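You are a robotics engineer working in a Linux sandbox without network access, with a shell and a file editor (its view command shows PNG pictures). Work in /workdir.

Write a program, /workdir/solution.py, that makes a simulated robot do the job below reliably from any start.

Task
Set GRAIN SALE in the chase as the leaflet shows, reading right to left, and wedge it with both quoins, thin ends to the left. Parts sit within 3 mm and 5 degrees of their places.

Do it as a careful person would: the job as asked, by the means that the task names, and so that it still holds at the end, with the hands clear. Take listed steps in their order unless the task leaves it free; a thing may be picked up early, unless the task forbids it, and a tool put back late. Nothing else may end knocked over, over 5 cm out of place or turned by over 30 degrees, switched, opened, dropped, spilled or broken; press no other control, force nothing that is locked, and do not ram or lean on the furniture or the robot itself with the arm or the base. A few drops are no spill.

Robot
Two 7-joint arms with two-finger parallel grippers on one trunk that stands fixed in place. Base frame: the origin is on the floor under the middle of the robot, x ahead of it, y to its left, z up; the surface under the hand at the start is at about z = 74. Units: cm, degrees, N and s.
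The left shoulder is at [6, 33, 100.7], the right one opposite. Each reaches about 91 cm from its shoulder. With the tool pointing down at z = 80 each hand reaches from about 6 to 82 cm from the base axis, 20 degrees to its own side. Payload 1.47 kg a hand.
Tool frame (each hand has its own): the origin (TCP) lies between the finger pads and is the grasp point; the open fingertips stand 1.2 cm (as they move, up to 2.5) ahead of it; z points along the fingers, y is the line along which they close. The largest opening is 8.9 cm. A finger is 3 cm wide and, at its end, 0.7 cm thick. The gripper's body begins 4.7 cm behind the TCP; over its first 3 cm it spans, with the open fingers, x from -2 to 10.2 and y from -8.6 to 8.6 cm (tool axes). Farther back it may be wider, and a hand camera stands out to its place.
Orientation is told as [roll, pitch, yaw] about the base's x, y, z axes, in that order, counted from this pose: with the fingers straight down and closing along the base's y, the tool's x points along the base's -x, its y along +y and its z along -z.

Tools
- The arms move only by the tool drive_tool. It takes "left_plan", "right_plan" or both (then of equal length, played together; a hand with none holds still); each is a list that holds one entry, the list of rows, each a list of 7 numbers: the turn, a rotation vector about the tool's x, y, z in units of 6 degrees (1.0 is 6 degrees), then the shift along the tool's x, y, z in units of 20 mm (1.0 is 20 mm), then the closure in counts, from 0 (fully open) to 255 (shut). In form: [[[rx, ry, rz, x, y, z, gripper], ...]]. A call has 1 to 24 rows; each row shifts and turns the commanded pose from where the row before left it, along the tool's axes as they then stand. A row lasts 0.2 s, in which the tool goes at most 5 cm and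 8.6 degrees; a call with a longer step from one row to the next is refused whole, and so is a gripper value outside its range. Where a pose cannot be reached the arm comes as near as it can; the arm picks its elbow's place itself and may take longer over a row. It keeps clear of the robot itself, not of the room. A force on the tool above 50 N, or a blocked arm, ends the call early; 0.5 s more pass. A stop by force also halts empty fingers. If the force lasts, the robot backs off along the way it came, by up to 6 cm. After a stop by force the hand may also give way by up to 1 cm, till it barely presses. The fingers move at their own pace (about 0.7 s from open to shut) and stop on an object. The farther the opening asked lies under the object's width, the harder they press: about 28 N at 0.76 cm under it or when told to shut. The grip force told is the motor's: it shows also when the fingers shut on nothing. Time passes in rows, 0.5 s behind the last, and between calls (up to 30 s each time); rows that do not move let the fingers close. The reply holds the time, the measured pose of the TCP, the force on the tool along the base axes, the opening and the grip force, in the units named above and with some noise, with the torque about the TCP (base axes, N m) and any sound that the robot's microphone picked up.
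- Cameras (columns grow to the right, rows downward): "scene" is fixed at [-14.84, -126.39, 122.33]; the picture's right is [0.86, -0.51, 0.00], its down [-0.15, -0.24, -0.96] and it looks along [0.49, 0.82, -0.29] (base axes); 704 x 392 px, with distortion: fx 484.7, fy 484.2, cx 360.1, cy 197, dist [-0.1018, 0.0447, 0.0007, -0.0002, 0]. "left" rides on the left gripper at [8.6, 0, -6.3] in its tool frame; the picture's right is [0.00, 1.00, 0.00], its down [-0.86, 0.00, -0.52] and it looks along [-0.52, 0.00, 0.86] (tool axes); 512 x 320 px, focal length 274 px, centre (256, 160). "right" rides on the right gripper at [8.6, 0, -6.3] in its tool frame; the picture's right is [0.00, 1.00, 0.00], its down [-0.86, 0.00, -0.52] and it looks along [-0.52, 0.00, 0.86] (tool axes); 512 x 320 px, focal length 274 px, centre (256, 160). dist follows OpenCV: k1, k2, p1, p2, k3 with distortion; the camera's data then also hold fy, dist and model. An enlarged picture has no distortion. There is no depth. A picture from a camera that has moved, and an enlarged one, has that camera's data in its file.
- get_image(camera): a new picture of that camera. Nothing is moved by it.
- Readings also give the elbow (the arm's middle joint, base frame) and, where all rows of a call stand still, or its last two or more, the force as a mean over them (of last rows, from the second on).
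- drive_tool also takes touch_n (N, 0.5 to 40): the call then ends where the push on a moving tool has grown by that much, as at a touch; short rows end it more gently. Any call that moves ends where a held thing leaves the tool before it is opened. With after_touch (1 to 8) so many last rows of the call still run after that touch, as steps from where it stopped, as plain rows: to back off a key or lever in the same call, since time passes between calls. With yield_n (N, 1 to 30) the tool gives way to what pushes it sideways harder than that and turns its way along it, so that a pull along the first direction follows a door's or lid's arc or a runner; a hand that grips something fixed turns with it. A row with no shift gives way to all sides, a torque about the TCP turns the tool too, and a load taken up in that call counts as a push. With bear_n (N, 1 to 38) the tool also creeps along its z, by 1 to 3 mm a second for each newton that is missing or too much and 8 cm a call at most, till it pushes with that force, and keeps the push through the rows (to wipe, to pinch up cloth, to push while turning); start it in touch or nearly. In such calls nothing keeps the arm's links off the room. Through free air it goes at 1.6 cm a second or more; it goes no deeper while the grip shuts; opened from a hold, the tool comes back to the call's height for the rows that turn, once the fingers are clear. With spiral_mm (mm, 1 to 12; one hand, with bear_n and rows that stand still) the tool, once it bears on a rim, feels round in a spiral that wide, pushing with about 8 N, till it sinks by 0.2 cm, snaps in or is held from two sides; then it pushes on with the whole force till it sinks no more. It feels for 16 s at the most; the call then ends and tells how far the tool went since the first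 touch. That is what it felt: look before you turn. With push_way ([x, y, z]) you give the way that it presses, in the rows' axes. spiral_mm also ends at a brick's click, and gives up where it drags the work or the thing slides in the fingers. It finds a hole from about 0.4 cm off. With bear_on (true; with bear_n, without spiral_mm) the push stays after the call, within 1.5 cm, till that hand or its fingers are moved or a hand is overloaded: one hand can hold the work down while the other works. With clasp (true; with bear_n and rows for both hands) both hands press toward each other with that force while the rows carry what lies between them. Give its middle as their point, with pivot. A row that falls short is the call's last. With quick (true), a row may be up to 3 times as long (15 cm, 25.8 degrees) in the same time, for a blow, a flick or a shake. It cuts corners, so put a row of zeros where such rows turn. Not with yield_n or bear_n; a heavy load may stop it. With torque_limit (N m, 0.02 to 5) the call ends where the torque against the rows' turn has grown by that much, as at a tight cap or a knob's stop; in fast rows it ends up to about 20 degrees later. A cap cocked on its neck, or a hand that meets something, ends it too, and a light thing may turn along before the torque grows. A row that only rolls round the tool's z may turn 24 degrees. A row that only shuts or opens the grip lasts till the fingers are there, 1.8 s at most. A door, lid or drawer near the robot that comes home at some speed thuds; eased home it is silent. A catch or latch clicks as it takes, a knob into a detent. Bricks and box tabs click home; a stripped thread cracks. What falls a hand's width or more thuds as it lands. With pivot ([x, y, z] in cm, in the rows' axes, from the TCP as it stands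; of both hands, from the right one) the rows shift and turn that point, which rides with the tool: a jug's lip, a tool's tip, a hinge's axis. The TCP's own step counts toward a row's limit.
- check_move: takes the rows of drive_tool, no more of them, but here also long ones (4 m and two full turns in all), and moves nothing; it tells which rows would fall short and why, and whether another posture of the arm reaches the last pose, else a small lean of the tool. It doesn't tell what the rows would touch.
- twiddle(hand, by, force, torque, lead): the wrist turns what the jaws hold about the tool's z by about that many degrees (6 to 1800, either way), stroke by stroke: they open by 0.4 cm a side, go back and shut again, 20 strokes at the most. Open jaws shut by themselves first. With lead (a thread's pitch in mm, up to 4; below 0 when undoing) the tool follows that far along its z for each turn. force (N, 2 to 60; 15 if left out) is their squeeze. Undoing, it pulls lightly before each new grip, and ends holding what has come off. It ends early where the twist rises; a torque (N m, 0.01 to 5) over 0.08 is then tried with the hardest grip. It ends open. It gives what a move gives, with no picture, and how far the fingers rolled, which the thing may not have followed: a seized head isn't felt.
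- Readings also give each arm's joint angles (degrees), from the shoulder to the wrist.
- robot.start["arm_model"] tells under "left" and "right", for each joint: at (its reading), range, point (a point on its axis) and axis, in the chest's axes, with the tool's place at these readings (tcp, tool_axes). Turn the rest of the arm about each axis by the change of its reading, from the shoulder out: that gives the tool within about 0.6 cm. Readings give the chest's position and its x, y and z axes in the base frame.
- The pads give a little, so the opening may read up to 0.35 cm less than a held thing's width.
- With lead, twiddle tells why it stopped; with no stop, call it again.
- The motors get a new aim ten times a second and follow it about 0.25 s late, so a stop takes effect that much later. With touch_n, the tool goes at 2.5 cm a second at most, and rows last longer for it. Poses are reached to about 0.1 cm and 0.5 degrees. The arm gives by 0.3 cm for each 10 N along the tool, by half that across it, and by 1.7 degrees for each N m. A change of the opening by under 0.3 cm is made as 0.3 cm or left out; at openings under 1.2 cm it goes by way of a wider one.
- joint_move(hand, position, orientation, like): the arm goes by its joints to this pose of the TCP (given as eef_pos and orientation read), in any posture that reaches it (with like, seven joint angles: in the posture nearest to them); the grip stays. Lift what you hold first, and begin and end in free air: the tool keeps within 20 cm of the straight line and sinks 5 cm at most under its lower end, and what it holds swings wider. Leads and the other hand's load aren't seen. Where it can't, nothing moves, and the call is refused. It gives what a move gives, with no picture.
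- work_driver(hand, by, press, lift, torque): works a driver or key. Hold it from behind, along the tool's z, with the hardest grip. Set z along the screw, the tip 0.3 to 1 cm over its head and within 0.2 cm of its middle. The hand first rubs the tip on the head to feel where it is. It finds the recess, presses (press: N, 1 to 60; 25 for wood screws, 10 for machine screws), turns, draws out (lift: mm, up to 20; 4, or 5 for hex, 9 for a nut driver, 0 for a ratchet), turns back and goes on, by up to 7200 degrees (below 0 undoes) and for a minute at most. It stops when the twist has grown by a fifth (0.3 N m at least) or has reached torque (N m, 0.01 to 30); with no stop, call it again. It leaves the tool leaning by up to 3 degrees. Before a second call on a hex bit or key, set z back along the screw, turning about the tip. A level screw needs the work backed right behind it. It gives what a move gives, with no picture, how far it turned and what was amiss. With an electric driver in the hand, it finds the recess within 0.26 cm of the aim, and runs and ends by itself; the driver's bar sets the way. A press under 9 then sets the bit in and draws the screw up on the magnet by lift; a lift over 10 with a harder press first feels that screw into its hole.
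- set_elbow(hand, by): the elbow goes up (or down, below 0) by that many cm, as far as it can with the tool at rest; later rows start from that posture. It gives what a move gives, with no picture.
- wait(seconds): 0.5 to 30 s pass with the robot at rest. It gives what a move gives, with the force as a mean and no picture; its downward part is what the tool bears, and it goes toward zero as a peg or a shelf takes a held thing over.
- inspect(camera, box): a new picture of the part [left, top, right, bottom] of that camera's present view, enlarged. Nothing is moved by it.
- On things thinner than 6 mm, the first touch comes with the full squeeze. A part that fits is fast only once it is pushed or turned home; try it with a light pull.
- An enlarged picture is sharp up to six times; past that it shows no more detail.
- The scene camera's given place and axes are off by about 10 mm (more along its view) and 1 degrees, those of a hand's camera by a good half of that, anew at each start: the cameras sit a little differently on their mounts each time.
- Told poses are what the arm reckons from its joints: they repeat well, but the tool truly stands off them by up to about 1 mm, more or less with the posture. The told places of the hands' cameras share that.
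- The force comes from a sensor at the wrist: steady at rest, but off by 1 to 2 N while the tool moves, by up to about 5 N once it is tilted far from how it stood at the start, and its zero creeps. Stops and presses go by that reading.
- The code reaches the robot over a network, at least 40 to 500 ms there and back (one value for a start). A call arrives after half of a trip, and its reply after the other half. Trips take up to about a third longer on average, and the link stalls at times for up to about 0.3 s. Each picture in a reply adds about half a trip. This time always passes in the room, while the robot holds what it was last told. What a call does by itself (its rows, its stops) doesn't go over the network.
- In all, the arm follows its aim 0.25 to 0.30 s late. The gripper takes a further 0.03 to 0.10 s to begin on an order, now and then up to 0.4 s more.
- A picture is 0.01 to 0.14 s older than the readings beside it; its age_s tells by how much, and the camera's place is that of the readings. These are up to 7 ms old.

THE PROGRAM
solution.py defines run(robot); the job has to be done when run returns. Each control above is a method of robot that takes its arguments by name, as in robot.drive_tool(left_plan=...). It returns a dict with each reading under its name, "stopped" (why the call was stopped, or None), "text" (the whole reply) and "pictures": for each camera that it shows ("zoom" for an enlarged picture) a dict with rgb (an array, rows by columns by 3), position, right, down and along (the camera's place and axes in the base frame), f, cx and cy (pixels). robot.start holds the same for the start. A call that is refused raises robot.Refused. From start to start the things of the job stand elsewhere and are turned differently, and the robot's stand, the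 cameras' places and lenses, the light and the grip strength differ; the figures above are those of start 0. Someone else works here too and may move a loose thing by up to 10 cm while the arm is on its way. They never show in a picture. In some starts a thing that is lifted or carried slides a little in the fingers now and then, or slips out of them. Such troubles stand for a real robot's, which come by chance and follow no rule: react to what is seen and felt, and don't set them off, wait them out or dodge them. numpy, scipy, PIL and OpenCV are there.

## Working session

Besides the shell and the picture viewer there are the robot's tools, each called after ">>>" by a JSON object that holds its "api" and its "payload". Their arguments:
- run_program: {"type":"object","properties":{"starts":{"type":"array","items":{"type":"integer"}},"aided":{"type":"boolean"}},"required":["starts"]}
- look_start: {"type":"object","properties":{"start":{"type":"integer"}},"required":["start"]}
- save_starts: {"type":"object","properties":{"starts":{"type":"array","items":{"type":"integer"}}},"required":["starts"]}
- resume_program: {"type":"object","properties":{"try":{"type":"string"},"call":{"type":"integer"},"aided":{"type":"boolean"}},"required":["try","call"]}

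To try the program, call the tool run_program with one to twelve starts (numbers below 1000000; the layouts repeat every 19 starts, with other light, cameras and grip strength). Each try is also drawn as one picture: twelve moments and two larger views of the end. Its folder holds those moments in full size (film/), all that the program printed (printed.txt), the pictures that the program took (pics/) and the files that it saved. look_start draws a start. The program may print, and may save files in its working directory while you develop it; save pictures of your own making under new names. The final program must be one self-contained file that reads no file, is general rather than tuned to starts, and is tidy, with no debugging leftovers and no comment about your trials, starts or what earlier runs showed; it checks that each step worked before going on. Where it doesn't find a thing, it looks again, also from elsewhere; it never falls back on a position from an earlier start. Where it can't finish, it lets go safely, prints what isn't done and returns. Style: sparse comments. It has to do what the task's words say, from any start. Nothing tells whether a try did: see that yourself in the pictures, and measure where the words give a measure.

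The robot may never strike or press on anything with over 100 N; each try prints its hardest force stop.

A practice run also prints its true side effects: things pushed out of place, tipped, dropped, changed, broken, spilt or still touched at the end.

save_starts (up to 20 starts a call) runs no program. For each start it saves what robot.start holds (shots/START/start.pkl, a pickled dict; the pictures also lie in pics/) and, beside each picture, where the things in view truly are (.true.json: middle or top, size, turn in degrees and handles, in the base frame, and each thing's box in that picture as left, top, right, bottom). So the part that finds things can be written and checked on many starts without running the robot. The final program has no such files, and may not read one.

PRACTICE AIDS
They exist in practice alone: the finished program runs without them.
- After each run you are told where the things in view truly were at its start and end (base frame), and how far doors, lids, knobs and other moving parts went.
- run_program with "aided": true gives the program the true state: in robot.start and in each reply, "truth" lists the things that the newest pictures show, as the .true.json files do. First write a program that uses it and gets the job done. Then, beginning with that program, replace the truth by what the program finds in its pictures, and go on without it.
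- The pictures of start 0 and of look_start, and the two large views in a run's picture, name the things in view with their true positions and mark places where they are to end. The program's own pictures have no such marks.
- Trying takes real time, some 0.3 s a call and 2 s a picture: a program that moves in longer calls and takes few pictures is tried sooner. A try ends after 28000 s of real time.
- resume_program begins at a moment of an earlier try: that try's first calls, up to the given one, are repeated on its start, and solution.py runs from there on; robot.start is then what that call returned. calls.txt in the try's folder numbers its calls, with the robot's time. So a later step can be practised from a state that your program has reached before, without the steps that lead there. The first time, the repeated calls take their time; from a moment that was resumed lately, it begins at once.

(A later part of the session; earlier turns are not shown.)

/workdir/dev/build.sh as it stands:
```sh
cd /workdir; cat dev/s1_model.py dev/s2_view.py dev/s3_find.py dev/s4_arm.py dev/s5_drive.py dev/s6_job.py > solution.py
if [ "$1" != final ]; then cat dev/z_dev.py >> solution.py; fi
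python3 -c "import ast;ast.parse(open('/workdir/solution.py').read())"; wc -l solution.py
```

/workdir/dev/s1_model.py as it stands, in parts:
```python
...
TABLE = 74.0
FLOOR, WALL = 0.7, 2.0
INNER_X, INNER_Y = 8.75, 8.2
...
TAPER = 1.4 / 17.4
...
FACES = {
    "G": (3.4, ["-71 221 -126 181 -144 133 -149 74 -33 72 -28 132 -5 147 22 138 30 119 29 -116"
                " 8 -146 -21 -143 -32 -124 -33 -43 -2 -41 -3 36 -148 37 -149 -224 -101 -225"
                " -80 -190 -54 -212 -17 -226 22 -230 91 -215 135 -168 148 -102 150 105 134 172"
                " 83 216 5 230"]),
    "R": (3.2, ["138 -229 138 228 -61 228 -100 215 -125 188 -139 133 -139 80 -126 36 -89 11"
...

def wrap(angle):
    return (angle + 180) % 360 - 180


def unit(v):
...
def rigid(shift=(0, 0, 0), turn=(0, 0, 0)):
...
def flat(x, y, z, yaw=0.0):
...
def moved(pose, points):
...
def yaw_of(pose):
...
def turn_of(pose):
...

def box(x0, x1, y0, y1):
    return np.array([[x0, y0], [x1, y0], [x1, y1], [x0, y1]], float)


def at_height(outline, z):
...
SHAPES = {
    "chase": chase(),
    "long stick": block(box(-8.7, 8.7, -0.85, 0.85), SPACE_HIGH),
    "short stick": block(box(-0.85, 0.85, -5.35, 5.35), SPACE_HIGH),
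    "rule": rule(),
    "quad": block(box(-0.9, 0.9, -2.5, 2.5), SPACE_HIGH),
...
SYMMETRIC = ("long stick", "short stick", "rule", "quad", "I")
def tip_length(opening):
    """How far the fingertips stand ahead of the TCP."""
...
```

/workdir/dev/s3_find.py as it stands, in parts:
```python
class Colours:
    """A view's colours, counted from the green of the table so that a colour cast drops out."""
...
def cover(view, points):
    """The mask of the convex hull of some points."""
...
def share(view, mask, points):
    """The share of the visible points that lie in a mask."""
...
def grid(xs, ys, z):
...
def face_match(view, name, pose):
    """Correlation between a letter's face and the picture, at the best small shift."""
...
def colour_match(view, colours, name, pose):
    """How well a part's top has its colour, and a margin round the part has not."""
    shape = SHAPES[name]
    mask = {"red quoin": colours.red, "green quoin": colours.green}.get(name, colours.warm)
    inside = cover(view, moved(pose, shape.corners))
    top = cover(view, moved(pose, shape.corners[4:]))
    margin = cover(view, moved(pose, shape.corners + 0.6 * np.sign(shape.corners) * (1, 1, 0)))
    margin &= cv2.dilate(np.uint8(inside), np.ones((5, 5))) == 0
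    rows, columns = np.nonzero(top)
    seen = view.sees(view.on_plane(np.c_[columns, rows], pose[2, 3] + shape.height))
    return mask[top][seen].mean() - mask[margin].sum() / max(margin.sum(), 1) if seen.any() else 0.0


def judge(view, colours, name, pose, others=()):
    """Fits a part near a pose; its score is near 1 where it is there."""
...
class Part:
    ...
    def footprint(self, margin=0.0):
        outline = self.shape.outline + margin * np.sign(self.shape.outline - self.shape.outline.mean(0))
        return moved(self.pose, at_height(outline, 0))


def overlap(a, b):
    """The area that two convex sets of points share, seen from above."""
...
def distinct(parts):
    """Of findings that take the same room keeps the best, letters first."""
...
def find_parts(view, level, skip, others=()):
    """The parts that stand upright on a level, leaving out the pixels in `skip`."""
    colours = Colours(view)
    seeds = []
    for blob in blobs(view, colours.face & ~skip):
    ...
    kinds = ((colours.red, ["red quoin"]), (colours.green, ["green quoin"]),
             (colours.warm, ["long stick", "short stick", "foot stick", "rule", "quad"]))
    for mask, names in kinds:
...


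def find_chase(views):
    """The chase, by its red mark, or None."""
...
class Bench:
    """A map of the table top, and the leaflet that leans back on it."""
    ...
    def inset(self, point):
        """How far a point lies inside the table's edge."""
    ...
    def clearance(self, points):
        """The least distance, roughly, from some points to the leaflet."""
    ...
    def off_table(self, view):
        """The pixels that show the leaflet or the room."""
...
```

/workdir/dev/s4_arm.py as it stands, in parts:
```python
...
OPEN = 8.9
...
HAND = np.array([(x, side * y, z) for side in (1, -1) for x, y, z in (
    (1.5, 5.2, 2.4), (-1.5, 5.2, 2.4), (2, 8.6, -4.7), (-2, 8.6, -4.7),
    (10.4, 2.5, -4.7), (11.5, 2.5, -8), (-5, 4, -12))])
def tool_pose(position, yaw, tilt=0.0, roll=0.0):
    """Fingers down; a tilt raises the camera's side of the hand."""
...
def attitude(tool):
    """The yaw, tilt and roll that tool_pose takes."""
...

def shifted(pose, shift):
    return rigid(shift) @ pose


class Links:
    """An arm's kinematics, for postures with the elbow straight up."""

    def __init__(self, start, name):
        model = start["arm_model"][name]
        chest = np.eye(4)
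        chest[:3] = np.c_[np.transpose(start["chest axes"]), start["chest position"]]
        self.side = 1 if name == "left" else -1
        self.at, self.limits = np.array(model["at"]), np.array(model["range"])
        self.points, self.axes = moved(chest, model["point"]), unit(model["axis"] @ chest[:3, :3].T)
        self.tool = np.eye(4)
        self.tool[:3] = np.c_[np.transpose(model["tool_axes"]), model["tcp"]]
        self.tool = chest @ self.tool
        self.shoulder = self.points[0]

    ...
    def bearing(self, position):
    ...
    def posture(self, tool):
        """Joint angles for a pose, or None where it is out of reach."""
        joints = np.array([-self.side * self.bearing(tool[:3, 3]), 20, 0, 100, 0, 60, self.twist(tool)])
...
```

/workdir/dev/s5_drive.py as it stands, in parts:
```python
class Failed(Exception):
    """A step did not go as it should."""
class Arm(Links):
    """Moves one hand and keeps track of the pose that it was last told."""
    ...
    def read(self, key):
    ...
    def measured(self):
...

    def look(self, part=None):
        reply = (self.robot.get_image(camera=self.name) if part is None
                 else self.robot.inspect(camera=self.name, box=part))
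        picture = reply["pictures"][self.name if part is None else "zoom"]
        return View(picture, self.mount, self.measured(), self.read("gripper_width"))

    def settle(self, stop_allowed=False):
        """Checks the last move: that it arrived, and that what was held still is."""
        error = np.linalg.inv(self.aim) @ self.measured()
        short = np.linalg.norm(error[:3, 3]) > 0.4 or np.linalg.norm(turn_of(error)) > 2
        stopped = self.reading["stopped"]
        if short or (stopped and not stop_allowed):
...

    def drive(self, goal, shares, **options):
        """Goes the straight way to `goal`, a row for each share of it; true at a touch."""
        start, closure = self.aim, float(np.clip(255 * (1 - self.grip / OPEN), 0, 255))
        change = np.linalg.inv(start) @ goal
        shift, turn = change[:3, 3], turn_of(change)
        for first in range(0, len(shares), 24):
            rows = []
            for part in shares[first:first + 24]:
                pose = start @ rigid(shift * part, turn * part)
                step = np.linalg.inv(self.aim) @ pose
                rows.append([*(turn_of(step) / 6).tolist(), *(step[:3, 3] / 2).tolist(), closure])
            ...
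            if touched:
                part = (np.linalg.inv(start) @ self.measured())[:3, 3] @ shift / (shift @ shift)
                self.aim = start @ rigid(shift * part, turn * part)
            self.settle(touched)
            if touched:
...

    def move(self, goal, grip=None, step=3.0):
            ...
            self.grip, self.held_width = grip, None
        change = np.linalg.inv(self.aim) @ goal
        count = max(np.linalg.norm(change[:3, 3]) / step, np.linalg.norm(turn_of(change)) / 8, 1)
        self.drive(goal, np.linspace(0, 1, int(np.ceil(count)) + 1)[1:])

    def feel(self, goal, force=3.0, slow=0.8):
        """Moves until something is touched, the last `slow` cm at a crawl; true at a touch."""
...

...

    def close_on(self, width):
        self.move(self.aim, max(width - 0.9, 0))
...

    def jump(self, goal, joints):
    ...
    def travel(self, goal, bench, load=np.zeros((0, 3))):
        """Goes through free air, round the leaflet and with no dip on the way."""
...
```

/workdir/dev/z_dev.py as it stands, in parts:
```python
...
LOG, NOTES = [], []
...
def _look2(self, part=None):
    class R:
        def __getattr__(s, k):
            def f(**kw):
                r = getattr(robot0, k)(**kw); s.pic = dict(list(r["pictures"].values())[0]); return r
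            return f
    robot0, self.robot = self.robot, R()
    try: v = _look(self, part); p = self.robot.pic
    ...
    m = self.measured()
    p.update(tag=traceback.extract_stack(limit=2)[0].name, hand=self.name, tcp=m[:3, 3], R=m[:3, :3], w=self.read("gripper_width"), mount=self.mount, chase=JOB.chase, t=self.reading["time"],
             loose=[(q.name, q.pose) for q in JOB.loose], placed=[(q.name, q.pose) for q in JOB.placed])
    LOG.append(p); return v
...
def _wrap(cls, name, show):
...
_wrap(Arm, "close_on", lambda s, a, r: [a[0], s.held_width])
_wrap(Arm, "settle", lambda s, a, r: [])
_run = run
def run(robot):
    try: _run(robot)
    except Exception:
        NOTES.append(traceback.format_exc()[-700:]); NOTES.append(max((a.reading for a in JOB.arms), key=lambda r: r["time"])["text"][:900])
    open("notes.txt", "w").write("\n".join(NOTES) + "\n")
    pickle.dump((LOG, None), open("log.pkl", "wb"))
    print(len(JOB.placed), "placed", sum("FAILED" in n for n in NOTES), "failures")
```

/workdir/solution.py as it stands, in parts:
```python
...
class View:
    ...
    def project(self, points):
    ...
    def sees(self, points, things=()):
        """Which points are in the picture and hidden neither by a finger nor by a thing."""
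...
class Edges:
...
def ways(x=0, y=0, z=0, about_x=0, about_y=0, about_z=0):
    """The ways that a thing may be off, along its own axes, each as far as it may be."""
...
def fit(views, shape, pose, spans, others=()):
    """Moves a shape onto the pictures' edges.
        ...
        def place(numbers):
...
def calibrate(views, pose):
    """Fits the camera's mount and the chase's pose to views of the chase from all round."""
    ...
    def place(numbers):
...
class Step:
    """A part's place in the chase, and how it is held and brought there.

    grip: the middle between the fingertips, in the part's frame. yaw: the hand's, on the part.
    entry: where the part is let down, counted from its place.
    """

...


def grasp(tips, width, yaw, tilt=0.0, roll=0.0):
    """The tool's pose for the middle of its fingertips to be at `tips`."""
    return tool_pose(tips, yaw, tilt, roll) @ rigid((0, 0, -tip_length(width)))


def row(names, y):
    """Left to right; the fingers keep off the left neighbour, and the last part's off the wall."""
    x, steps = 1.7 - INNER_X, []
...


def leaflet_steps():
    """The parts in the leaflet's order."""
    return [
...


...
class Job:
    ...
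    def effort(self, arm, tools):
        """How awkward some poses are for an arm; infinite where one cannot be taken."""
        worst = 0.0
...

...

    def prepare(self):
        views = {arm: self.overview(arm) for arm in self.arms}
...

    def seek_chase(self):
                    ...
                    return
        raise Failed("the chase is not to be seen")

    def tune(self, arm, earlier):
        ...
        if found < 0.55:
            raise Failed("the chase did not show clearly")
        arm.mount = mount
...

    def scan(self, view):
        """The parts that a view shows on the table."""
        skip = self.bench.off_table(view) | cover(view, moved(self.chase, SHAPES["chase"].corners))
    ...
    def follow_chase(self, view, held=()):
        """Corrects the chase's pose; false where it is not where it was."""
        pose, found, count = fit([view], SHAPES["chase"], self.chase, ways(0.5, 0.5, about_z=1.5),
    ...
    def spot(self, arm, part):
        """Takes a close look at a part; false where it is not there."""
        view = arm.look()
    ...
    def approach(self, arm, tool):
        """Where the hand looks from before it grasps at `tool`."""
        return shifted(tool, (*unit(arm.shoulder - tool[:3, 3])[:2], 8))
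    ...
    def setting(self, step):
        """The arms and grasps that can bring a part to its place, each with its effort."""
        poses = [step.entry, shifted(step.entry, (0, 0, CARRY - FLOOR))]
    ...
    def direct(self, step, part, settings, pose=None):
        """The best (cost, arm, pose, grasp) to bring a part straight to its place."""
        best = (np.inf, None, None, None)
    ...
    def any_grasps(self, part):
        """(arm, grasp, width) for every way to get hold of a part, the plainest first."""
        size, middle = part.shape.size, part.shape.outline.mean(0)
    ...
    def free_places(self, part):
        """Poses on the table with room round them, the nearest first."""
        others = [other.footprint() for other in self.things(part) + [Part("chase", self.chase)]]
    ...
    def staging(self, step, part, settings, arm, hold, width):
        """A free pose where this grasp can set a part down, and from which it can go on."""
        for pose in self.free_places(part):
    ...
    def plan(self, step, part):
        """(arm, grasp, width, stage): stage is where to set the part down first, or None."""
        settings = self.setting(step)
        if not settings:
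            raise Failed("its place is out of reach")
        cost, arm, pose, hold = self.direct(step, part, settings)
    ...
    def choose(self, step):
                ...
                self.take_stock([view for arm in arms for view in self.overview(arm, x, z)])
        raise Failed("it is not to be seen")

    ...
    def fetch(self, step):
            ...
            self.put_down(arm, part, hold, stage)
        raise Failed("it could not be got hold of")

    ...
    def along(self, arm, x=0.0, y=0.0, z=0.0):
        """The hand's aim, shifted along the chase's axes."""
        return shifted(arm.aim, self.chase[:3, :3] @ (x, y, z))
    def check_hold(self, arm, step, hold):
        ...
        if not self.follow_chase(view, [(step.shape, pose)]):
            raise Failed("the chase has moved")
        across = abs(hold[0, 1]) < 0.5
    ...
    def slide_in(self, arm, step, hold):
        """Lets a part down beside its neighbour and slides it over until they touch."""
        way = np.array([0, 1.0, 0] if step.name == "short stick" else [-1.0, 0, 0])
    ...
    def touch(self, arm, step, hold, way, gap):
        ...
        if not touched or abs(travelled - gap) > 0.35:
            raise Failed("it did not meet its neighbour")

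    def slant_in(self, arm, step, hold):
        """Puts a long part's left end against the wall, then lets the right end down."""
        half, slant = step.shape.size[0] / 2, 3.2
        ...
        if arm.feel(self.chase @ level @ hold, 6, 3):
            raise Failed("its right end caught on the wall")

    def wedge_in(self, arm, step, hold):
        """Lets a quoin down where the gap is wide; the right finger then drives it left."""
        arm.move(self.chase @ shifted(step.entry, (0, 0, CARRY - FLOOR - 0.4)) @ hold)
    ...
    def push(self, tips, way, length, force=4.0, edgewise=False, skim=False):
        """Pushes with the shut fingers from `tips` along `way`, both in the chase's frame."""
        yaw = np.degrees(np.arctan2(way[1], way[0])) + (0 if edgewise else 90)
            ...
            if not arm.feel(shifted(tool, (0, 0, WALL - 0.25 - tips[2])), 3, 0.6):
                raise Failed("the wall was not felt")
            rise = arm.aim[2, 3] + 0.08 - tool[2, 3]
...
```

```bash
cd /workdir; cp -r dev /tmp/dev_v1; python3 - <<'E'
import re
s=open('dev/s5_drive.py').read()
s=s.replace('''    def look(self, part=None):
        reply = (self.robot.get_image(camera=self.name) if part is None
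                 else self.robot.inspect(camera=self.name, box=part))
        picture = reply["pictures"][self.name if part is None else "zoom"]
''','''    def look(self, window=None):
        if window is None:
            self.reading = self.robot.wait(seconds=0.5)
            self.settle()
            picture = self.robot.get_image(camera=self.name)["pictures"][self.name]
        else:
            picture = self.robot.inspect(camera=self.name, box=window)["pictures"]["zoom"]
''')
a=s.index('    def feel('); b=s.index('    def close_on(')
s=s[:a]+'''    def creep(self, goal, force, slow):
        length = max(distance(self.aim, goal), 1e-3)
        left = np.r_[np.arange(0, slow, 0.08), np.arange(slow, 30, 0.3)]
        return self.drive(goal, 1 - left[left < length][::-1] / length, touch_n=force)

    def feel(self, goal, force=3.0, slow=0.8):
        """Moves until something is touched, the last `slow` cm at a crawl; true at a touch.

        The force reads false at speed, so a touch before the crawl has to come twice.
        """
        while self.creep(goal, force, slow):
            here, left = self.aim, distance(self.aim, goal)
            if left < slow:
                return True
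            self.move(between(here, goal, -0.15 / left))
            if self.creep(between(here, goal, min(0.35 / left, 1)), force, 1):
                return True
        return False

    def lower(self, goal, leeway=0.15, force=5.0):
        """Goes down to `goal`, or to just above what it meets within `leeway` of it."""
        if self.feel(goal, force, 0.16):
            if distance(self.aim, goal) > leeway:
                raise Failed("something was in the way")
            self.move(shifted(self.aim, (0, 0, 0.1)))

'''+s[b:]
s=s.replace('''        change = np.linalg.inv(start) @ goal
        shift, turn = change[:3, 3], turn_of(change)
        for first''','''        for first''')
s=s.replace("pose = start @ rigid(shift * part, turn * part)\n                step","pose = between(start, goal, part)\n                step")
s=s.replace('''                part = (np.linalg.inv(start) @ self.measured())[:3, 3] @ shift / (shift @ shift)
                self.aim = start @ rigid(shift * part, turn * part)
''','''                way = (goal - start)[:3, 3]
                self.aim = between(start, goal, (self.measured() - start)[:3, 3] @ way / max(way @ way, 1e-6))
''')
s=s.replace('''        error = np.linalg.inv(self.aim) @ self.measured()
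        short = np.linalg.norm(error[:3, 3]) > 0.4 or np.linalg.norm(turn_of(error)) > 2
''','''        short = distance(self.aim, self.measured()) > 0.4 or angle(self.aim, self.measured()) > 2
''')
s=s.replace('''        change = np.linalg.inv(self.aim) @ goal
        count = max(np.linalg.norm(change[:3, 3]) / step, np.linalg.norm(turn_of(change)) / 8, 1)
''','''        count = max(distance(self.aim, goal) / step, angle(self.aim, goal) / 8, 1)
''')
open('dev/s5_drive.py','w').write(s.rstrip()+"\n\n\n")

s=open('dev/s1_model.py').read()
s=s.replace('''def box(x0''','''def shifted(pose, shift):
    return rigid(shift) @ pose


def distance(a, b):
    return np.linalg.norm(a[:3, 3] - b[:3, 3])


def angle(a, b):
    return np.linalg.norm(turn_of(np.linalg.inv(a) @ b))


def between(a, b, part):
    change = np.linalg.inv(a) @ b
    return a @ rigid(change[:3, 3] * part, turn_of(change) * part)


def box(x0''',1)
s=s.replace("def wrap(angle):\n    return (angle + 180)","def wrap(degrees):\n    return (degrees + 180)")
open('dev/s1_model.py','w').write(s)
s=open('dev/s4_arm.py').read()
s=s.replace('''def shifted(pose, shift):
    return rigid(shift) @ pose


''','')
open('dev/s4_arm.py','w').write(s)
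s=open('dev/s3_find.py').read()
s=s.replace('''        outline = self.shape.outline + margin * np.sign(self.shape.outline - self.shape.outline.mean(0))
        return moved(self.pose, at_height(outline, 0))
''','''        corners = self.shape.corners
        return moved(self.pose, corners + margin * np.sign(corners - corners.mean(0)) * (1, 1, 0))

    def holds(self, points, margin):
        """Whether any of some points lies in the part or within a margin of it."""
        planes = np.array(self.shape.solids) @ np.linalg.inv(self.pose)
        return bool(((planes[..., :3] @ points.T + planes[..., 3:]).max(1) < margin).any())
''')
open('dev/s3_find.py','w').write(s)
E
cat > dev/s6_job.py <<'E'
CARRY = 3.7      # height of a carried part's underside, and of the tips between pushes
SLACK = 0.55     # how far the fingers open to let go
LEFT, UP = np.array([-1.0, 0, 0]), np.array([0, 1.0, 0])


class Step:
    """A part's place in the chase, and how it is held and brought there.

    entry: where the part is let down, counted from its place.
    grip: the middle between the fingertips, in the part's frame. yaw: the hand's, on the part.
    """

    def __init__(self, name, place, method, entry, grip, width, yaw=0.0):
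        self.name, self.method, self.width, self.tips = name, method, width, grip[2]
        self.shape, self.place = SHAPES[name], flat(*place, FLOOR)
        self.entry = shifted(self.place, (*entry, 0))
        self.grasps = [grasp(grip, width, yaw + flip) for flip in (0, 180)]


def grasp(tips, width, yaw, tilt=0.0, roll=0.0):
    """The tool's pose for the middle of its fingertips to be at `tips`."""
    return tool_pose(tips, yaw, tilt, roll) @ rigid((0, 0, -tip_length(width)))


def row(names, y):
    """Left to right; the fingers keep off the left neighbour, and the last part's off the wall."""
    x, steps = 1.7 - INNER_X, []
    for name in names:
        width, last = SHAPES[name].size[0], len(steps) == len(names) - 1
        tips = 0.85 if last and name == "quad" else 0.7
        steps.append(Step(name, (x + width / 2 + 0.02, y), "drop" if last else "slide", (0.8, -1.9),
                          (max(1.8 - width / 2, 0), 0, tips), 5.0))
        x += width + 0.02
    return steps


def leaflet_steps():
    """The parts in the leaflet's order."""
    return [
        Step("long stick", (0, 7.35), "slant", (0, -1.7), (0, 0, 0.6), 1.7),
        Step("short stick", (-7.9, 1.15), "slide", (1.7, -0.8), (0, 0, 0.6), 1.7, 90),
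        *row("NIARG", 4.0),
        Step("rule", (0.85, 1.1), "slant", (0, -1.9), (0, 0, 0.7), 0.8),
        *row(["quad", *"ELAS", "quad"], -1.8),
        Step("foot stick", (0, -5.5), "slant", (0, -1.0), (-1.2, 0.3, 0.85), 1.85, 2.3),
        Step("red quoin", (-4.2, -7.255), "wedge", (5.0, -0.5), (0, -1.15, 1.42), 4.0, 90),
        Step("green quoin", (3.6, -6.945), "wedge", (2.8, -0.6), (0, -0.9, 1.42), 4.0, 90),
    ]


def finger_points(tool, width, opening):
    """Points on the fingers' ends, over the way that they close on a width."""
    ys = np.linspace(width / 2 + 0.3, opening / 2 + 0.64, 4)
    profile = [(y, 0) for y in ys] + [(opening / 2 + 1.3, up) for up in (0.7, 1.5, 2.5)]
    profile += [(y, up) for y in ys[::3] for up in (0.7, 1.5, 2.5)]
    return moved(tool, [(x, side * y, tip_length(width) - up) for x in np.linspace(-1.5, 1.5, 7)
                        for y, up in profile for side in (1, -1)])


def orientations(part):
    return [part.pose @ flat(0, 0, 0, yaw) for yaw in (0, 180)[:1 + (part.name in SYMMETRIC)]]


class Job:
    def __init__(self, robot):
        self.arms = [Arm(robot, "left"), Arm(robot, "right")]
        self.busy = list(self.arms)
        self.bench = self.chase = self.carried = None
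        self.loose, self.placed = [], []

    # Moving about

    def park(self, arm):
        arm.travel(tool_pose((30, arm.side * 48, 104), arm.side * 90), self.bench)
        self.busy.remove(arm)

    def go(self, arm, tool, grip=None):
        for other in [other for other in self.busy if other is not arm]:
            self.park(other)
        self.busy = [arm]
        load = np.zeros((0, 3))
        if self.carried:
            part, hold = self.carried
            load = moved(np.linalg.inv(hold), part.shape.corners)
        if angle(arm.aim, tool) > 20 or distance(arm.aim, tool) > 12:
            arm.travel(tool, self.bench, load)
            if grip in (None, arm.grip):
                return
        arm.move(tool, grip, 2.0)

    def effort(self, arm, tools):
        """How awkward some poses are for an arm; infinite where one cannot be taken."""
        worst = 0.0
        for tool in tools:
            room = self.bench.clearance(moved(tool, HAND)) if self.bench else 50
            joints = arm.posture(tool) if room > 0.3 and arm.side * tool[1, 3] > -28 else None
            if joints is None or joints[3] < 27 or abs(joints[6]) > 171:
                return np.inf
            worst = max(worst, max(50 - joints[3], 0) / 5 + max(joints[3] - 168, 0) / 2
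                        + max(3 - room, 0) * 2)
        return worst

    def handy(self, choices):
        """The easiest of some (arm, poses, drawback) choices."""
        costs = [self.effort(arm, tools) + drawback + 3 * (arm not in self.busy)
                 + abs(arm.twist(tools[0]) - arm.twist(arm.aim)) / 100
                 for arm, tools, drawback in choices]
        if not np.isfinite(min(costs)):
            raise Failed("it is out of reach")
        return choices[int(np.argmin(costs))][:2]

    # Seeing

    def things(self, without=None):
        parts = self.loose + [Part(part.name, self.chase @ part.pose) for part in self.placed]
        return [part for part in parts + [Part("chase", self.chase)] if part is not without]

    def hiders(self, without=None):
        return [(part.shape, part.pose) for part in self.things(without)]

    def overview(self, arm, x=60, z=110, ys=(50, 30, 10)):
        views = []
        for y in ys:
            self.go(arm, tool_pose((x, arm.side * y, z), arm.side * 90, 31), OPEN)
            views.append(arm.look())
        return views

    def look_down(self, point, height):
        """A view straight down on a point of the table, or as nearly so as can be had."""
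        camera = np.linalg.inv(self.arms[0].mount)
        choices = [(arm, [tool_pose(point[:2].tolist() + [TABLE], yaw, tilt) @ arm.mount
                          @ rigid(-arm.mount[:3, 3] @ arm.mount[:3, :3] - (0, 0, height)) @ camera], 0)
                   for arm in self.arms for yaw in range(0, 360, 45) for tilt in (31,)]
        raise NotImplementedError

    def prepare(self):
        views = {arm: self.overview(arm) for arm in self.arms}
        every = [view for arm in self.arms for view in views[arm]]
        self.bench, self.chase = Bench(every), find_chase(every)
        if self.chase is None:
            self.seek_chase()
        for arm in self.arms[::-1]:
            self.tune(arm, views[arm])
        self.bench = Bench(every)
        self.take_stock(every)

    def seek_chase(self):
        for x, z in ((55, 108), (46, 104)):
            for arm in sorted(self.arms, key=lambda arm: arm not in self.busy):
                chase = find_chase(self.overview(arm, x, z, (2, 16)))
                if chase is not None:
                    self.chase = chase
                    return
        raise Failed("the chase is not to be seen")

    def tune(self, arm, earlier):
        """Finds the camera's mount from views of the chase from all round."""
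        away = self.chase[:2, 3] - arm.shoulder[:2]
        middle = arm.shoulder[:2] + unit(away) * min(np.linalg.norm(away) - 3, 63)
        views = []
        for twist, aside, z in ((-140, 0, 93), (-50, 9, 95), (-50, -9, 95), (40, 0, 93),
                                (130, 0, 93), (130, 0, 86)):
            tool = tool_pose((*middle, z), arm.bearing(self.chase[:3, 3]) + arm.side * (twist + 180))
            tool = tool @ rigid((0, aside, 0))
            tools = [shifted(tool, (*-unit(away) * back, 0)) for back in (0, 4, 8, 12)]
            for tool in [tool for tool in tools if self.effort(arm, [tool]) < 4][:1]:
                self.go(arm, tool)
                views.append(arm.look())
        edges = moved(self.chase, SHAPES["chase"].samples[:, :3])
        near = [view for view in views + earlier if view.sees(edges).mean() > 0.4]
        mount, self.chase, found = calibrate(near, self.chase)
        if found < 0.55:
            raise Failed("the chase did not show clearly")
        arm.mount = mount
        for view in earlier:
            view.pose = view.tool @ mount

    def scan(self, view):
        """The parts that a view shows on the table."""
        skip = self.bench.off_table(view) | cover(view, moved(self.chase, SHAPES["chase"].corners))
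        return find_parts(view, TABLE, skip, [(SHAPES["chase"], self.chase)])

    def take_stock(self, views):
        """Adds the parts that some views show, and drops those whose place they show bare."""
        for view in views:
            bare = Colours(view).table
            self.loose = [part for part in self.loose
                          if share(view, bare, moved(part.pose, part.shape.samples[:, :3] * 0.7)) < 0.6]
        for part in self.loose:
            part.score = min(part.score, 0.6)
        self.loose = distinct([part for view in views for part in self.scan(view)] + self.loose)

    def gaze(self, point, reach):
        """A view of a point from above, taken `reach` cm from it."""
        choices = []
        for arm in self.arms:
            for yaw in range(0, 360, 45):
                for tilt in (31, 15, 0, 50):
                    tool = tool_pose((0, 0, 0), yaw, tilt)
                    camera = tool @ arm.mount
                    eye = point - reach * unit(camera[:3, 2] - 0.12 * camera[:3, 1])
                    choices.append((arm, [shifted(tool, eye - camera[:3, 3])], abs(tilt - 31) / 10))
        arm, (tool,) = self.handy(choices)
        self.go(arm, tool, OPEN)
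        return arm.look()

    def follow_chase(self, view, others=()):
        """Corrects the chase's pose; false where it is not where it was."""
        pose, found, count = fit([view], SHAPES["chase"], self.chase, ways(0.6, 0.6, about_z=2),
                                 self.hiders()[:-1] + list(others))
        self.note("chase", np.linalg.inv(self.chase) @ pose, found, count)
        if found > 0.5 and count > 50:
            self.chase = pose
        return found > 0.5 and count > 50

    def spot(self, arm, part):
        """Takes a close look at a part; false where it is not there."""
        view = arm.look()
        colours, others = Colours(view), self.hiders(part)
        if part.name in ("N", "red quoin", "green quoin") and judge(
                view, colours, part.name, part.pose, others).score > 0.6:
            x, y = view.project(moved(part.pose, [(0, 0, 1.5)]))[0].clip((96, 60), (416, 260))
            view = arm.look([int(x) - 96, int(y) - 60, int(x) + 96, int(y) + 60])
            colours = Colours(view)
        yaws = (0,) if part.name in SYMMETRIC else (0, 180)
        found = [judge(view, colours, part.name, part.pose @ flat(0, 0, 0, yaw), others) for yaw in yaws]
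        best = max(found, key=lambda found: found.score)
        self.note("spot", part.name, np.linalg.inv(part.pose) @ best.pose, *[f.score for f in found])
        if best.score > 0.65:
            part.pose = best.pose
        return best.score > 0.65

    # Fetching

    def approach(self, arm, tool):
        """Where the hand looks from before it grasps at `tool`."""
        return shifted(tool, (*unit(arm.shoulder - tool[:3, 3])[:2], 8))

    def taking(self, arm, part, tool, width):
        fingers = finger_points(tool, width, width + 1.2)
        if any(other.holds(fingers, 0.15) for other in self.things(part)
               if distance(other.pose, tool) < 7 + other.shape.size.max()):
            return np.inf
        return self.effort(arm, [tool, shifted(tool, (0, 0, CARRY)), self.approach(arm, tool)])

    def setting(self, step):
        """The arms and grasps that can bring a part to its place, each with its effort."""
        poses = [step.entry, shifted(step.entry, (0, 0, CARRY - FLOOR))]
        poses += [step.place] * (step.method == "wedge")
        choices = [(self.effort(arm, [self.chase @ pose @ hold for pose in poses]), arm, hold)
                   for arm in self.arms for hold in step.grasps]
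        return [choice for choice in choices if np.isfinite(choice[0])]

    def direct(self, step, part, settings, pose=None):
        """The best (cost, arm, pose, grasp) to bring a part straight to its place."""
        best = (np.inf, None, None, None)
        for cost, arm, hold in settings:
            for lying in orientations(part if pose is None else Part(part.name, pose)):
                turn = abs(arm.twist(lying @ hold) - arm.twist(self.chase @ step.entry @ hold))
                total = cost + self.taking(arm, part, lying @ hold, step.width) + turn / 100
                best = min(best, (total + 1.5 * (arm not in self.busy), arm, lying, hold),
                           key=lambda choice: choice[0])
        return best

    def any_grasps(self, part):
        """(arm, grasp, width) for every way to get hold of a part, the plainest first."""
        size, middle = part.shape.size, part.shape.outline.mean(0)
        ways_round = [(yaw, size[0] if yaw % 180 else size[1]) for yaw in (0, 90, 180, 270)]
        leans = [(tilt, roll) for tilt in range(0, 50, 8) for roll in (0, 12, -12, 24, -24)]
        for tilt, roll in sorted(leans + [(-10, 0), (-18, 0)], key=lambda v: abs(v[0]) + 2.5 * abs(v[1])):
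            for yaw, width in ways_round:
                if part.name == "foot stick" and width < 6:
                    yaw, width = yaw + 2.3, 1.8
                height = 0.4 + (1.5 * np.sin(np.radians(abs(tilt)))
                                + (width / 2 + 1) * np.sin(np.radians(abs(roll))))
                if width < 6 and height < part.shape.height - 0.1:
                    for arm in self.arms:
                        yield arm, grasp((*middle, height), width, yaw, tilt, roll), width

    def free_places(self, part):
        """Poses on the table with room round them, the nearest first."""
        others = [other.footprint() for other in self.things(part)]
        points = grid(np.arange(32, 74, 3), np.arange(-54, 55, 3), TABLE)
        points = points[np.argsort(np.linalg.norm(points - part.pose[:3, 3], axis=1)
                                   + 0.7 * np.linalg.norm(points - self.chase[:3, 3], axis=1))]
        for point in points:
            for yaw in range(0, 360, 45) if self.bench.inset(point) > 3 else ():
                pose = flat(*point, yaw_of(part.pose) + yaw)
                room = Part(part.name, pose).footprint(1.5)
                if (min(map(self.bench.inset, room)) > 0 and self.bench.clearance(room) > 0
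                        and not any(overlap(room, other) > 0 for other in others)):
                    yield pose

    def staging(self, step, part, settings, arm, hold, width):
        """A free pose where this grasp can set a part down, and from which it can go on."""
        for pose in self.free_places(part):
            if np.linalg.norm((pose @ hold)[:2, 3] - arm.shoulder[:2]) < 70 + abs(attitude(hold)[1]) / 4 \
                    and any(np.linalg.norm(pose[:2, 3] - other.shoulder[:2]) < 67 for _, other, _ in settings) \
                    and self.taking(arm, part, pose @ hold, width) < 2 \
                    and self.direct(step, part, settings, pose)[0] < min(s[0] for s in settings) + 6:
                return pose
        return None

    def plan(self, step, part):
        """(arm, grasp, width, stage): stage is where to set the part down first, or None."""
        settings = self.setting(step)
        if not settings:
            raise Failed("its place is out of reach")
        cost, arm, pose, hold = self.direct(step, part, settings)
        if cost < min(choice[0] for choice in settings) + 9:
            part.pose = pose
            return arm, hold, step.width, None
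        for limit in (3, 20):
            for arm, hold, width in self.any_grasps(part):
                if self.taking(arm, part, part.pose @ hold, width) < limit:
                    stage = self.staging(step, part, settings, arm, hold, width)
                    if stage is not None:
                        return arm, hold, width, stage
        raise Failed("it is out of reach")

    def choose(self, step):
        for x, z in ((60, 110), (50, 104), (None, None)):
            parts = [part for part in self.loose if part.name == step.name]
            if parts:
                settings = self.setting(step)
                return min(parts, key=lambda part: self.direct(step, part, settings)[0])
            if x:
                arms = sorted(self.arms, key=lambda arm: arm not in self.busy)
                self.take_stock([view for arm in arms for view in self.overview(arm, x, z)])
        raise Failed("it is not to be seen")

    def take(self, arm, part, hold, width):
        tool = part.pose @ hold
        arm.move(shifted(tool, (0, 0, part.shape.height + 0.4)), min(width + 1.2, OPEN))
        arm.lower(tool)
        arm.close_on(width)
        self.loose.remove(part)
        self.carried = part, hold
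        arm.look()
        arm.move(shifted(tool, (0, 0, TABLE + CARRY - part.pose[2, 3])), step=1.0)

    def fetch(self, step):
        """Ends with the part in a hand that can set it; returns the arm and its grasp."""
        for _ in range(8):
            part = self.choose(step)
            arm, hold, width, stage = self.plan(step, part)
            before = part.pose
            self.go(arm, self.approach(arm, part.pose @ hold), OPEN)
            if not self.spot(arm, part):
                self.loose.remove(part)
                self.take_stock([self.gaze(part.pose[:3, 3], 32)])
            elif distance(part.pose, before) < 1.0 and angle(part.pose, before) < 8:
                self.take(arm, part, hold, width)
                if stage is None:
                    return arm, hold
                self.put_down(arm, stage)
        raise Failed("it could not be got hold of")

    def release(self, arm, slack):
        arm.move(arm.aim, min(arm.read("gripper_width") + slack, OPEN))
        self.carried = None

    def put_down(self, arm, pose):
        part, hold = self.carried
        self.go(arm, shifted(pose @ hold, (0, 0, CARRY)))
        arm.feel(shifted(pose @ hold, (0, 0, -0.15)), 4, 0.5)
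        self.release(arm, 1.2)
        self.loose.append(Part(part.name, pose))
        arm.move(shifted(arm.aim, (0, 0, 7)))

    # Setting

    def along(self, arm, shift):
        """The hand's aim, shifted along the chase's axes."""
        return shifted(arm.aim, self.chase[:3, :3] @ shift)

    def rise(self, arm):
        lowest = moved(arm.aim, [(0, 0, 2.5)])[0, 2]
        if self.carried:
            part, hold = self.carried
            lowest = moved(arm.aim @ np.linalg.inv(hold), part.shape.corners)[:, 2].min()
        if lowest < TABLE + CARRY - 0.2:
            arm.move(shifted(arm.aim, (0, 0, TABLE + CARRY - lowest)), step=1.0)

    def check_hold(self, arm, step, hold):
        """Looks at the chase and at the part in the hand."""
        view = arm.look()
        pose = view.tool @ np.linalg.inv(hold)
        if not self.follow_chase(view, [(step.shape, pose)]):
            raise Failed("the chase has moved")

    def touch(self, arm, way, gap):
        """Slides the held part on until it meets what stands `gap` cm ahead."""
        start = arm.aim
        touched = arm.feel(self.along(arm, way * (gap + 0.8)), 3, 1.3)
        self.note("touch", touched, round(distance(arm.aim, start) - gap, 2))
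        if not touched:
            raise Failed("it did not meet its neighbour")

    def slide_in(self, arm, step, hold):
        """Lets a part down beside its neighbour and slides it over until they touch."""
        tool, way = self.chase @ step.entry @ hold, UP if step.name == "short stick" else LEFT
        arm.move(shifted(tool, (0, 0, CARRY - FLOOR - 0.4)))
        arm.lower(shifted(tool, (0, 0, 0.12)), 0.7)
        self.touch(arm, way, (step.place - step.entry)[:3, 3] @ way)

    def drop_in(self, arm, step, hold, way, gap, depth):
        """Slides a part over the wall's top against its neighbour, then lets it down."""
        tool = self.chase @ shifted(step.entry, (0, 0, WALL - FLOOR)) @ hold
        arm.move(shifted(tool, (0, 0, 1.2)))
        if not arm.feel(shifted(tool, (0, 0, -0.35)), 3, 0.8):
            raise Failed("the wall was not felt")
        self.note("wall", round(arm.aim[2, 3] - tool[2, 3], 2))
        arm.move(shifted(arm.aim, (0, 0, 0.1)))
        self.touch(arm, way, gap)
        arm.move(self.along(arm, -0.07 * way))
        arm.lower(shifted(arm.aim, (0, 0, -depth)), 0.3, 4)

    def end_in(self, arm, step, hold):
        depth = step.tips - 0.1 if step.name == "quad" else WALL - FLOOR
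        self.drop_in(arm, step, hold, LEFT, (step.entry - step.place)[0, 3], depth)

    def slant_in(self, arm, step, hold):
        """Puts a long part's left end against the wall, then lets the right end down."""
        half, slant, gap = step.shape.size[0] / 2, 3.2, 0.75
        high = WALL + 0.3 - 2 * half * np.sin(np.radians(slant))
        low = FLOOR + (1.72 - step.tips if step.name == "foot stick" else 0.1)
        lift = max(low - high - half * np.sin(np.radians(slant)), 0)
        end = step.entry @ flat(gap - half, 0, high + lift - FLOOR)
        tool = self.chase @ end @ rigid(turn=(0, -slant, 0)) @ flat(half, 0, 0) @ hold
        arm.move(shifted(tool, (0, 0, 1.8)))
        arm.lower(tool)
        self.touch(arm, LEFT, gap)
        end = np.linalg.inv(self.chase) @ arm.aim @ np.linalg.inv(hold) @ flat(-half, 0, 0)
        level = self.chase @ flat(end[0, 3] - 0.08 + half, step.entry[1, 3], low) @ hold
        if arm.feel(level, 6, 3) and distance(arm.aim, level) > 0.1:
            raise Failed("its right end caught on the wall")

    def wedge_in(self, arm, step, hold):
        """Lets a quoin down where the gap is wide; the right finger then drives it left."""
        x, y = (step.place - step.entry)[:2, 3]
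        self.drop_in(arm, step, hold, UP, y - x * TAPER, WALL - FLOOR)
        self.release(arm, 0.8)
        spare = (arm.read("gripper_width") - step.width) / 2
        goal = self.chase @ shifted(step.place, (-spare - 2.2, 0.02, 0)) @ hold
        goal[2, 3] = arm.aim[2, 3]
        for force in (3, 5, 7):
            touched = arm.feel(goal, force, 3.2)
            self.note("wedge", step.name, force, touched, round(distance(arm.aim, goal) - 2.2, 2))
            arm.move(self.along(arm, -0.25 * LEFT))

    def push(self, tips, way, length, edgewise=False, skim=False):
        """Pushes with the shut fingers from `tips` along `way`, both in the chase's frame."""
        yaw = np.degrees(np.arctan2(way[1], way[0])) + (0 if edgewise else 90)
        choices = []
        for arm in self.arms:
            for flip in (0, 180):
                tool = self.chase @ grasp(tips, 0, yaw + flip)
                end = shifted(tool, self.chase[:3, :3] @ way * length)
                choices.append((arm, [shifted(tool, (0, 0, CARRY - tips[2])), tool, end], 0))
        arm, (above, tool, end) = self.handy(choices)
        self.go(arm, above, 0)
        if skim:
            if not arm.feel(shifted(tool, (0, 0, WALL - 0.3 - tips[2])), 3, 0.6):
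                raise Failed("the wall was not felt")
            self.note("skim", round(arm.aim[2, 3] - tool[2, 3] + tips[2] - WALL, 2))
            arm.move(shifted(arm.aim, (0, 0, 0.08)))
        else:
            arm.lower(tool)
        end[2, 3] = arm.aim[2, 3]
        touched = arm.feel(end, 4, 0.9)
        self.note("push", touched, round(distance(arm.aim, end), 2))
        arm.move(self.along(arm, -0.3 * way))
        self.rise(arm)

    def push_up(self, step, pose):
        x, y = pose[:2, 3]
        width, length = step.shape.size
        gap = step.place[1, 3] - y + 0.5
        if step.name == "short stick":
            self.push((x + 0.95, y - length / 2 - 1.5, FLOOR + 0.95), UP, gap + 0.86)
        elif step.name == "long stick":
            self.push((x, y - length / 2 - 1.7, FLOOR + 0.95), UP, gap + 1.06)
        elif step.name == "rule":
            self.push((x, y - length / 2 - 2.0, FLOOR + 0.3), UP, gap + 0.5, edgewise=True)
        elif step.name == "foot stick":
            self.push((3.0, -INNER_Y - 0.2, WALL + 0.1), UP, 2.4, skim=True)
        elif step.name == "quad":
            self.push((x - width / 2 + 1.8, -INNER_Y - 0.2, WALL + 0.1), UP, 3.96, skim=True)
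        else:
            self.push((x + max(1.75 - width / 2, 0), y - length / 2 - 1.3, FLOOR + 1.65), UP, gap + 0.66)

    def push_left(self, step, pose):
        x, y = pose[:2, 3]
        right, gap = x + step.shape.size[0] / 2, x - step.place[0, 3] + 0.5
        if step.name in ("I", "quad"):
            self.push((right + 2.0, y, FLOOR + 0.3), LEFT, gap + 0.5, edgewise=True)
        elif step.name == "short stick":
            self.push((right + 1.7, y, FLOOR + 0.95), LEFT, gap + 1.06)
        else:
            self.push((right + 1.3, y, FLOOR + 1.65), LEFT, gap + 0.66)

    def view_chase(self, step):
        """A slanting view of a step's place, from the foot of the chase if that can be had."""
        x, y = step.place[:2, 3]
        arm, (tool,) = self.handy([
            (arm, [self.chase @ tool_pose((x * part, y * part, 12), yaw)], drawback + 1 - part)
            for arm in self.arms for yaw, drawback in ((90, 0), (270, 3), (0, 4), (180, 4))
            for part in (1, 0.6)])
        self.go(arm, tool, OPEN)
        return arm.look()

    def inspect(self, step):
        """The pose in the chase of a part that stands between its entry and its place, or None."""
        view = self.view_chase(step)
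        if not self.follow_chase(view, [(step.shape, self.chase @ step.place)]):
            self.seek_chase()
            view = self.view_chase(step)
            if not self.follow_chase(view, [(step.shape, self.chase @ step.place)]):
                raise Failed("the chase did not show clearly")
        x, y = (step.entry - step.place)[:2, 3]
        best = (0.55, None)
        for seed in grid(np.arange(0, x + 0.4, 0.7), np.arange(0, y - 0.4, -0.7), 0):
            pose, found, count = fit([view], step.shape, self.chase @ shifted(step.place, seed),
                                     ways(0.5, 0.5, about_z=3), self.hiders())
            if step.name in FACES:
                found = (found + face_match(view, step.name, pose)) / 2
            best = max(best, (found * min(1, count / 25), np.linalg.inv(self.chase) @ pose), key=lambda e: e[0])
        self.note("seen", step.name, best[0], None if best[1] is None else np.linalg.inv(step.place) @ best[1])
        return best[1]

    def bring(self, step):
        """Puts a part in the chase; returns where it should now stand."""
        arm, hold = self.fetch(step)
        self.go(arm, self.chase @ shifted(step.entry, (0, 0, CARRY - FLOOR)) @ hold)
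        self.check_hold(arm, step, hold)
        {"slant": self.slant_in, "wedge": self.wedge_in, "drop": self.end_in,
         "slide": self.slide_in}[step.method](arm, step, hold)
        if self.carried:
            self.release(arm, SLACK)
        self.rise(arm)
        x, y = (step.entry - step.place)[:2, 3]
        return shifted(step.place, {"short stick": (x, 0, 0)}.get(step.name, (0, y * (step.method != "wedge"), 0)))

    def seat(self, step, pose):
        """Pushes a part home and looks, until it is there."""
        for _ in range(4):
            x, y = (pose - step.place)[:2, 3]
            if step.method != "wedge":
                if x > 0.25 and step.method == "slide" and y > -0.5:
                    self.push_left(step, pose)
                else:
                    self.push_up(step, pose)
            pose = self.inspect(step)
            if pose is None:
                raise Failed("it does not stand where it was put")
            if step.method == "wedge" or (distance(pose, step.place) < 0.25 and angle(pose, step.place) < 3):
                self.placed.append(Part(step.name, pose))
                return
        raise Failed("it does not go home")

    def let_go(self, step):
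        """Frees the hand after a mishap; returns where that happened."""
        arm = self.busy[0]
        point = arm.aim[:3, 3] * (1, 1, 0) + (0, 0, TABLE)
        if not arm.held_width and arm.grip > 0:
            self.release(arm, SLACK)
        self.rise(arm)
        if self.carried:
            part, hold = self.carried
            part.pose = arm.aim @ np.linalg.inv(hold)
            stage = self.staging(step, part, self.setting(step), arm, hold, arm.held_width)
            if stage is None:
                raise Failed("there is no room to set it down")
            self.put_down(arm, stage)
        else:
            self.take_stock([self.gaze(point, 32)])

    def carry_out(self, step):
        pose = None
        for attempt in range(5):
            try:
                if attempt:
                    self.let_go(step)
                    pose = self.inspect(step)
                return self.seat(step, self.bring(step) if pose is None else pose)
            except Failed as failure:
                trouble = failure
                self.note("RETRY", step.name, failure)
        raise trouble

    def note(self, *what):
        pass


def run(robot):
    job = Job(robot)
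    job.prepare()
    for step in leaflet_steps():
        job.carry_out(step)
    for arm in list(job.busy):
        job.park(arm)
E
python3 - <<'E'
s=open('/workdir/dev/s6_job.py').read()
a=s.index('    def look_down('); b=s.index('    def prepare(')
s=s[:a]+s[b:]
open('/workdir/dev/s6_job.py','w').write(s)
s=open('/workdir/dev/z_dev.py').read()
s=s.replace('''r = getattr(robot0, k)(**kw); s.pic = dict(list(r["pictures"].values())[0]); return r''','''r = getattr(robot0, k)(**kw)
                if k != "wait": s.pic = dict(list(r["pictures"].values())[0])
                return r''')
s=s.replace('''placed=[(q.name, q.pose) for q in JOB.placed])''','''placed=[(q.name, q.pose) for q in JOB.placed],
             carried=JOB.carried and (JOB.carried[0].name, JOB.carried[1]))''')
s=s.replace('''_wrap(Arm, "settle", lambda s, a, r: [])''','''_wrap(Arm, "settle", lambda s, a, r: [])
_creep = Arm.creep
def _creep2(self, goal, force, slow):
    f0 = np.array(self.read("wrist_force")); way = unit((goal - self.aim)[:3, 3])
    r = _creep(self, goal, force, slow)
    if r and distance(self.aim, goal) >= slow: JOB.note("EARLY", force, distance(self.aim, goal), way, np.array(self.read("wrist_force")) - f0)
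    return r
Arm.creep = _creep2''')
s=s.replace('''pickle.dump((LOG, None), open("log.pkl", "wb"))''','''pickle.dump((LOG, JOB.bench and dict(vars(JOB.bench))), open("log.pkl", "wb"))''')
s=s.replace('''sum("FAILED" in n for n in NOTES), "failures")''','''sum("RETRY" in n for n in NOTES), "retries")''')
open('/workdir/dev/z_dev.py','w').write(s)
E
sh dev/build.sh; python3 -m pyflakes solution.py 2>&1 | head; cat dev/t7.py
```

```text
1504 solution.py
python3.13: No module named pyflakes
import sys,json,time,pickle
src=''.join(open(f'dev/{f}.py').read() for f in 's1_model s2_view s3_find s4_arm s5_drive s6_job'.split()); exec(src)
np.set_printoptions(precision=1,suppress=True,linewidth=170)
NAME={'steel chase':'chase','long furniture stick':'long stick','short furniture stick':'short stick','brass rule':'rule','blank quad':'quad','tapered foot stick':'foot stick'}
def kind(n): return NAME.get(n) or (n.split()[1].upper() if 'letter' in n else n)
class Rb:
    class Refused(Exception): pass
    def joint_move(s,hand,position,orientation,like):
        s.n+=1
        return {**s.start,hand+'_eef_pos':position,hand+'_orientation':orientation,hand+'_joint angles':like,'stopped':None}
for s in map(int,sys.argv[1:]):
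    r=Rb(); r.n=0; r.start=pickle.load(open(f'shots/{s}/start.pkl','rb'))
    th=[]
    for c in ['scene','left','right']:
        for t in json.load(open(f'shots/{s}/pics/000_{c}.true.json'))['things']:
            if not any(u['centre']==t['centre'] for u in th): th.append(t)
    j=Job(r); P=[Part(kind(t['name']),flat(*t['centre'][:2],74,t['yaw'])) for t in th if kind(t['name']) in SHAPES]
    j.chase=P[0].pose; j.loose=P[1:]
    B=Bench.__new__(Bench); B.outline=cv2.convexHull(np.float32(box(min(p.footprint()[:,0].min() for p in P)-1,95,-62,66)))
    ext=moved(j.chase,SHAPES['chase'].corners)[:,0].max()
    fx=max([ext+4]+[p.footprint()[:,0].max()+2 for p in P if abs(p.pose[1,3]-j.chase[1,3])<19])
    B.leaflet=flat(fx,j.chase[1,3],74); B.half=21.3; j.bench=B
    out=[];t0=time.time()
    for st in leaflet_steps():
        parts=[p for p in j.loose if p.name==st.name]
        if not parts:
            out.append(f'{st.name[:3]}:?{len(j.setting(st))}'); continue
        part=j.choose(st)
        try:
            for k in range(3):
                arm,hold,w,stage,held=j.plan(st,part); n0=r.n
                j.go(arm,j.approach(arm,part.pose@hold))
                tool=shifted(part.pose@hold,(0,0,CARRY)); arm.jump(tool,arm.posture(tool)); n0=r.n
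                dest=stage@hold if stage is not None else j.chase@shifted(st.entry,(0,0,-FLOOR))@held
                j.go(arm,shifted(dest,(0,0,CARRY)),moved(np.linalg.inv(hold),part.shape.corners))
                if stage is None: break
                out.append(f'[{st.name[:5]} relay {arm.name[0]} {attitude(hold)[1:]} {part.pose[:2,3]}->{stage[:2,3]}]'); part.pose=stage
            out.append(f'{st.name[:3]}:{arm.name[0]}{r.n-n0}')
        except Failed as e: out.append(f'<<{st.name} {e}>>')
        j.loose.remove(part)
    print(s,f'{time.time()-t0:.0f}s',' '.join(out))
```

```bash
cd /workdir; sed -i 's/self.push((3.0, -INNER_Y - 0.2, WALL + 0.1), UP, 2.4, skim=True)/self.push((1.0, -INNER_Y - 0.2, WALL + 0.1), UP, 2.25, skim=True)/' dev/s6_job.py
python3 - <<'E'
s=open('/workdir/dev/t7.py').read()
a=s.index("                arm,hold,w,stage,held"); b=s.index("                if stage is None: break")
s=s[:a]+'''                arm,hold,w,stage=j.plan(st,part); n0=r.n
                j.carried=None; j.go(arm,j.approach(arm,part.pose@hold))
                tool=shifted(part.pose@hold,(0,0,CARRY)); arm.jump(tool,arm.posture(tool)); n0=r.n
                dest=stage@hold if stage is not None else j.chase@shifted(st.entry,(0,0,-FLOOR))@hold
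                j.carried=part,hold; j.go(arm,shifted(dest,(0,0,CARRY))); j.carried=None
'''+s[b:]
s=s.replace("for s in map(","Arm.move=lambda a,g,grip=None,step=3: a.jump(g,a.posture(g))\nfor s in map(",1)
open('/workdir/dev/t7.py','w').write(s)
E
sh dev/build.sh; python3 dev/t7.py 2 17 | cut -c1-600
```

```text
1504 solution.py
2 2s lon:r1 sho:l1 N:l4 I:l1 A:l1 R:l1 [G relay l [32.  0.] [66.9 33.3]->[62. 30.]] G:l1 rul:r1 qua:r1 [E relay r [-10.   0.] [64.1 11.1]->[62.  6.]] E:r1 L:l1 A:l1 S:l1 qua:r1 foo:r1 red:?3 gre:?3
17 2s [long  relay r [-18.   0.] [ 81.7 -27.4]->[ 71. -24.]] lon:r1 [short relay l [-18.   0.] [83.4 37.9]->[71. 18.]] sho:l1 N:r1 I:l1 A:l1 R:l1 G:l1 rul:r1 qua:r1 E:l1 L:l1 A:l1 [S relay l [-10.   0.] [77.7 56.3]->[71. 48.]] S:l1 [quad relay r [0. 0.] [ 73.1 -16.8]->[ 71. -18.]] qua:r1 foo:r1 red:?4 gre:?4
```

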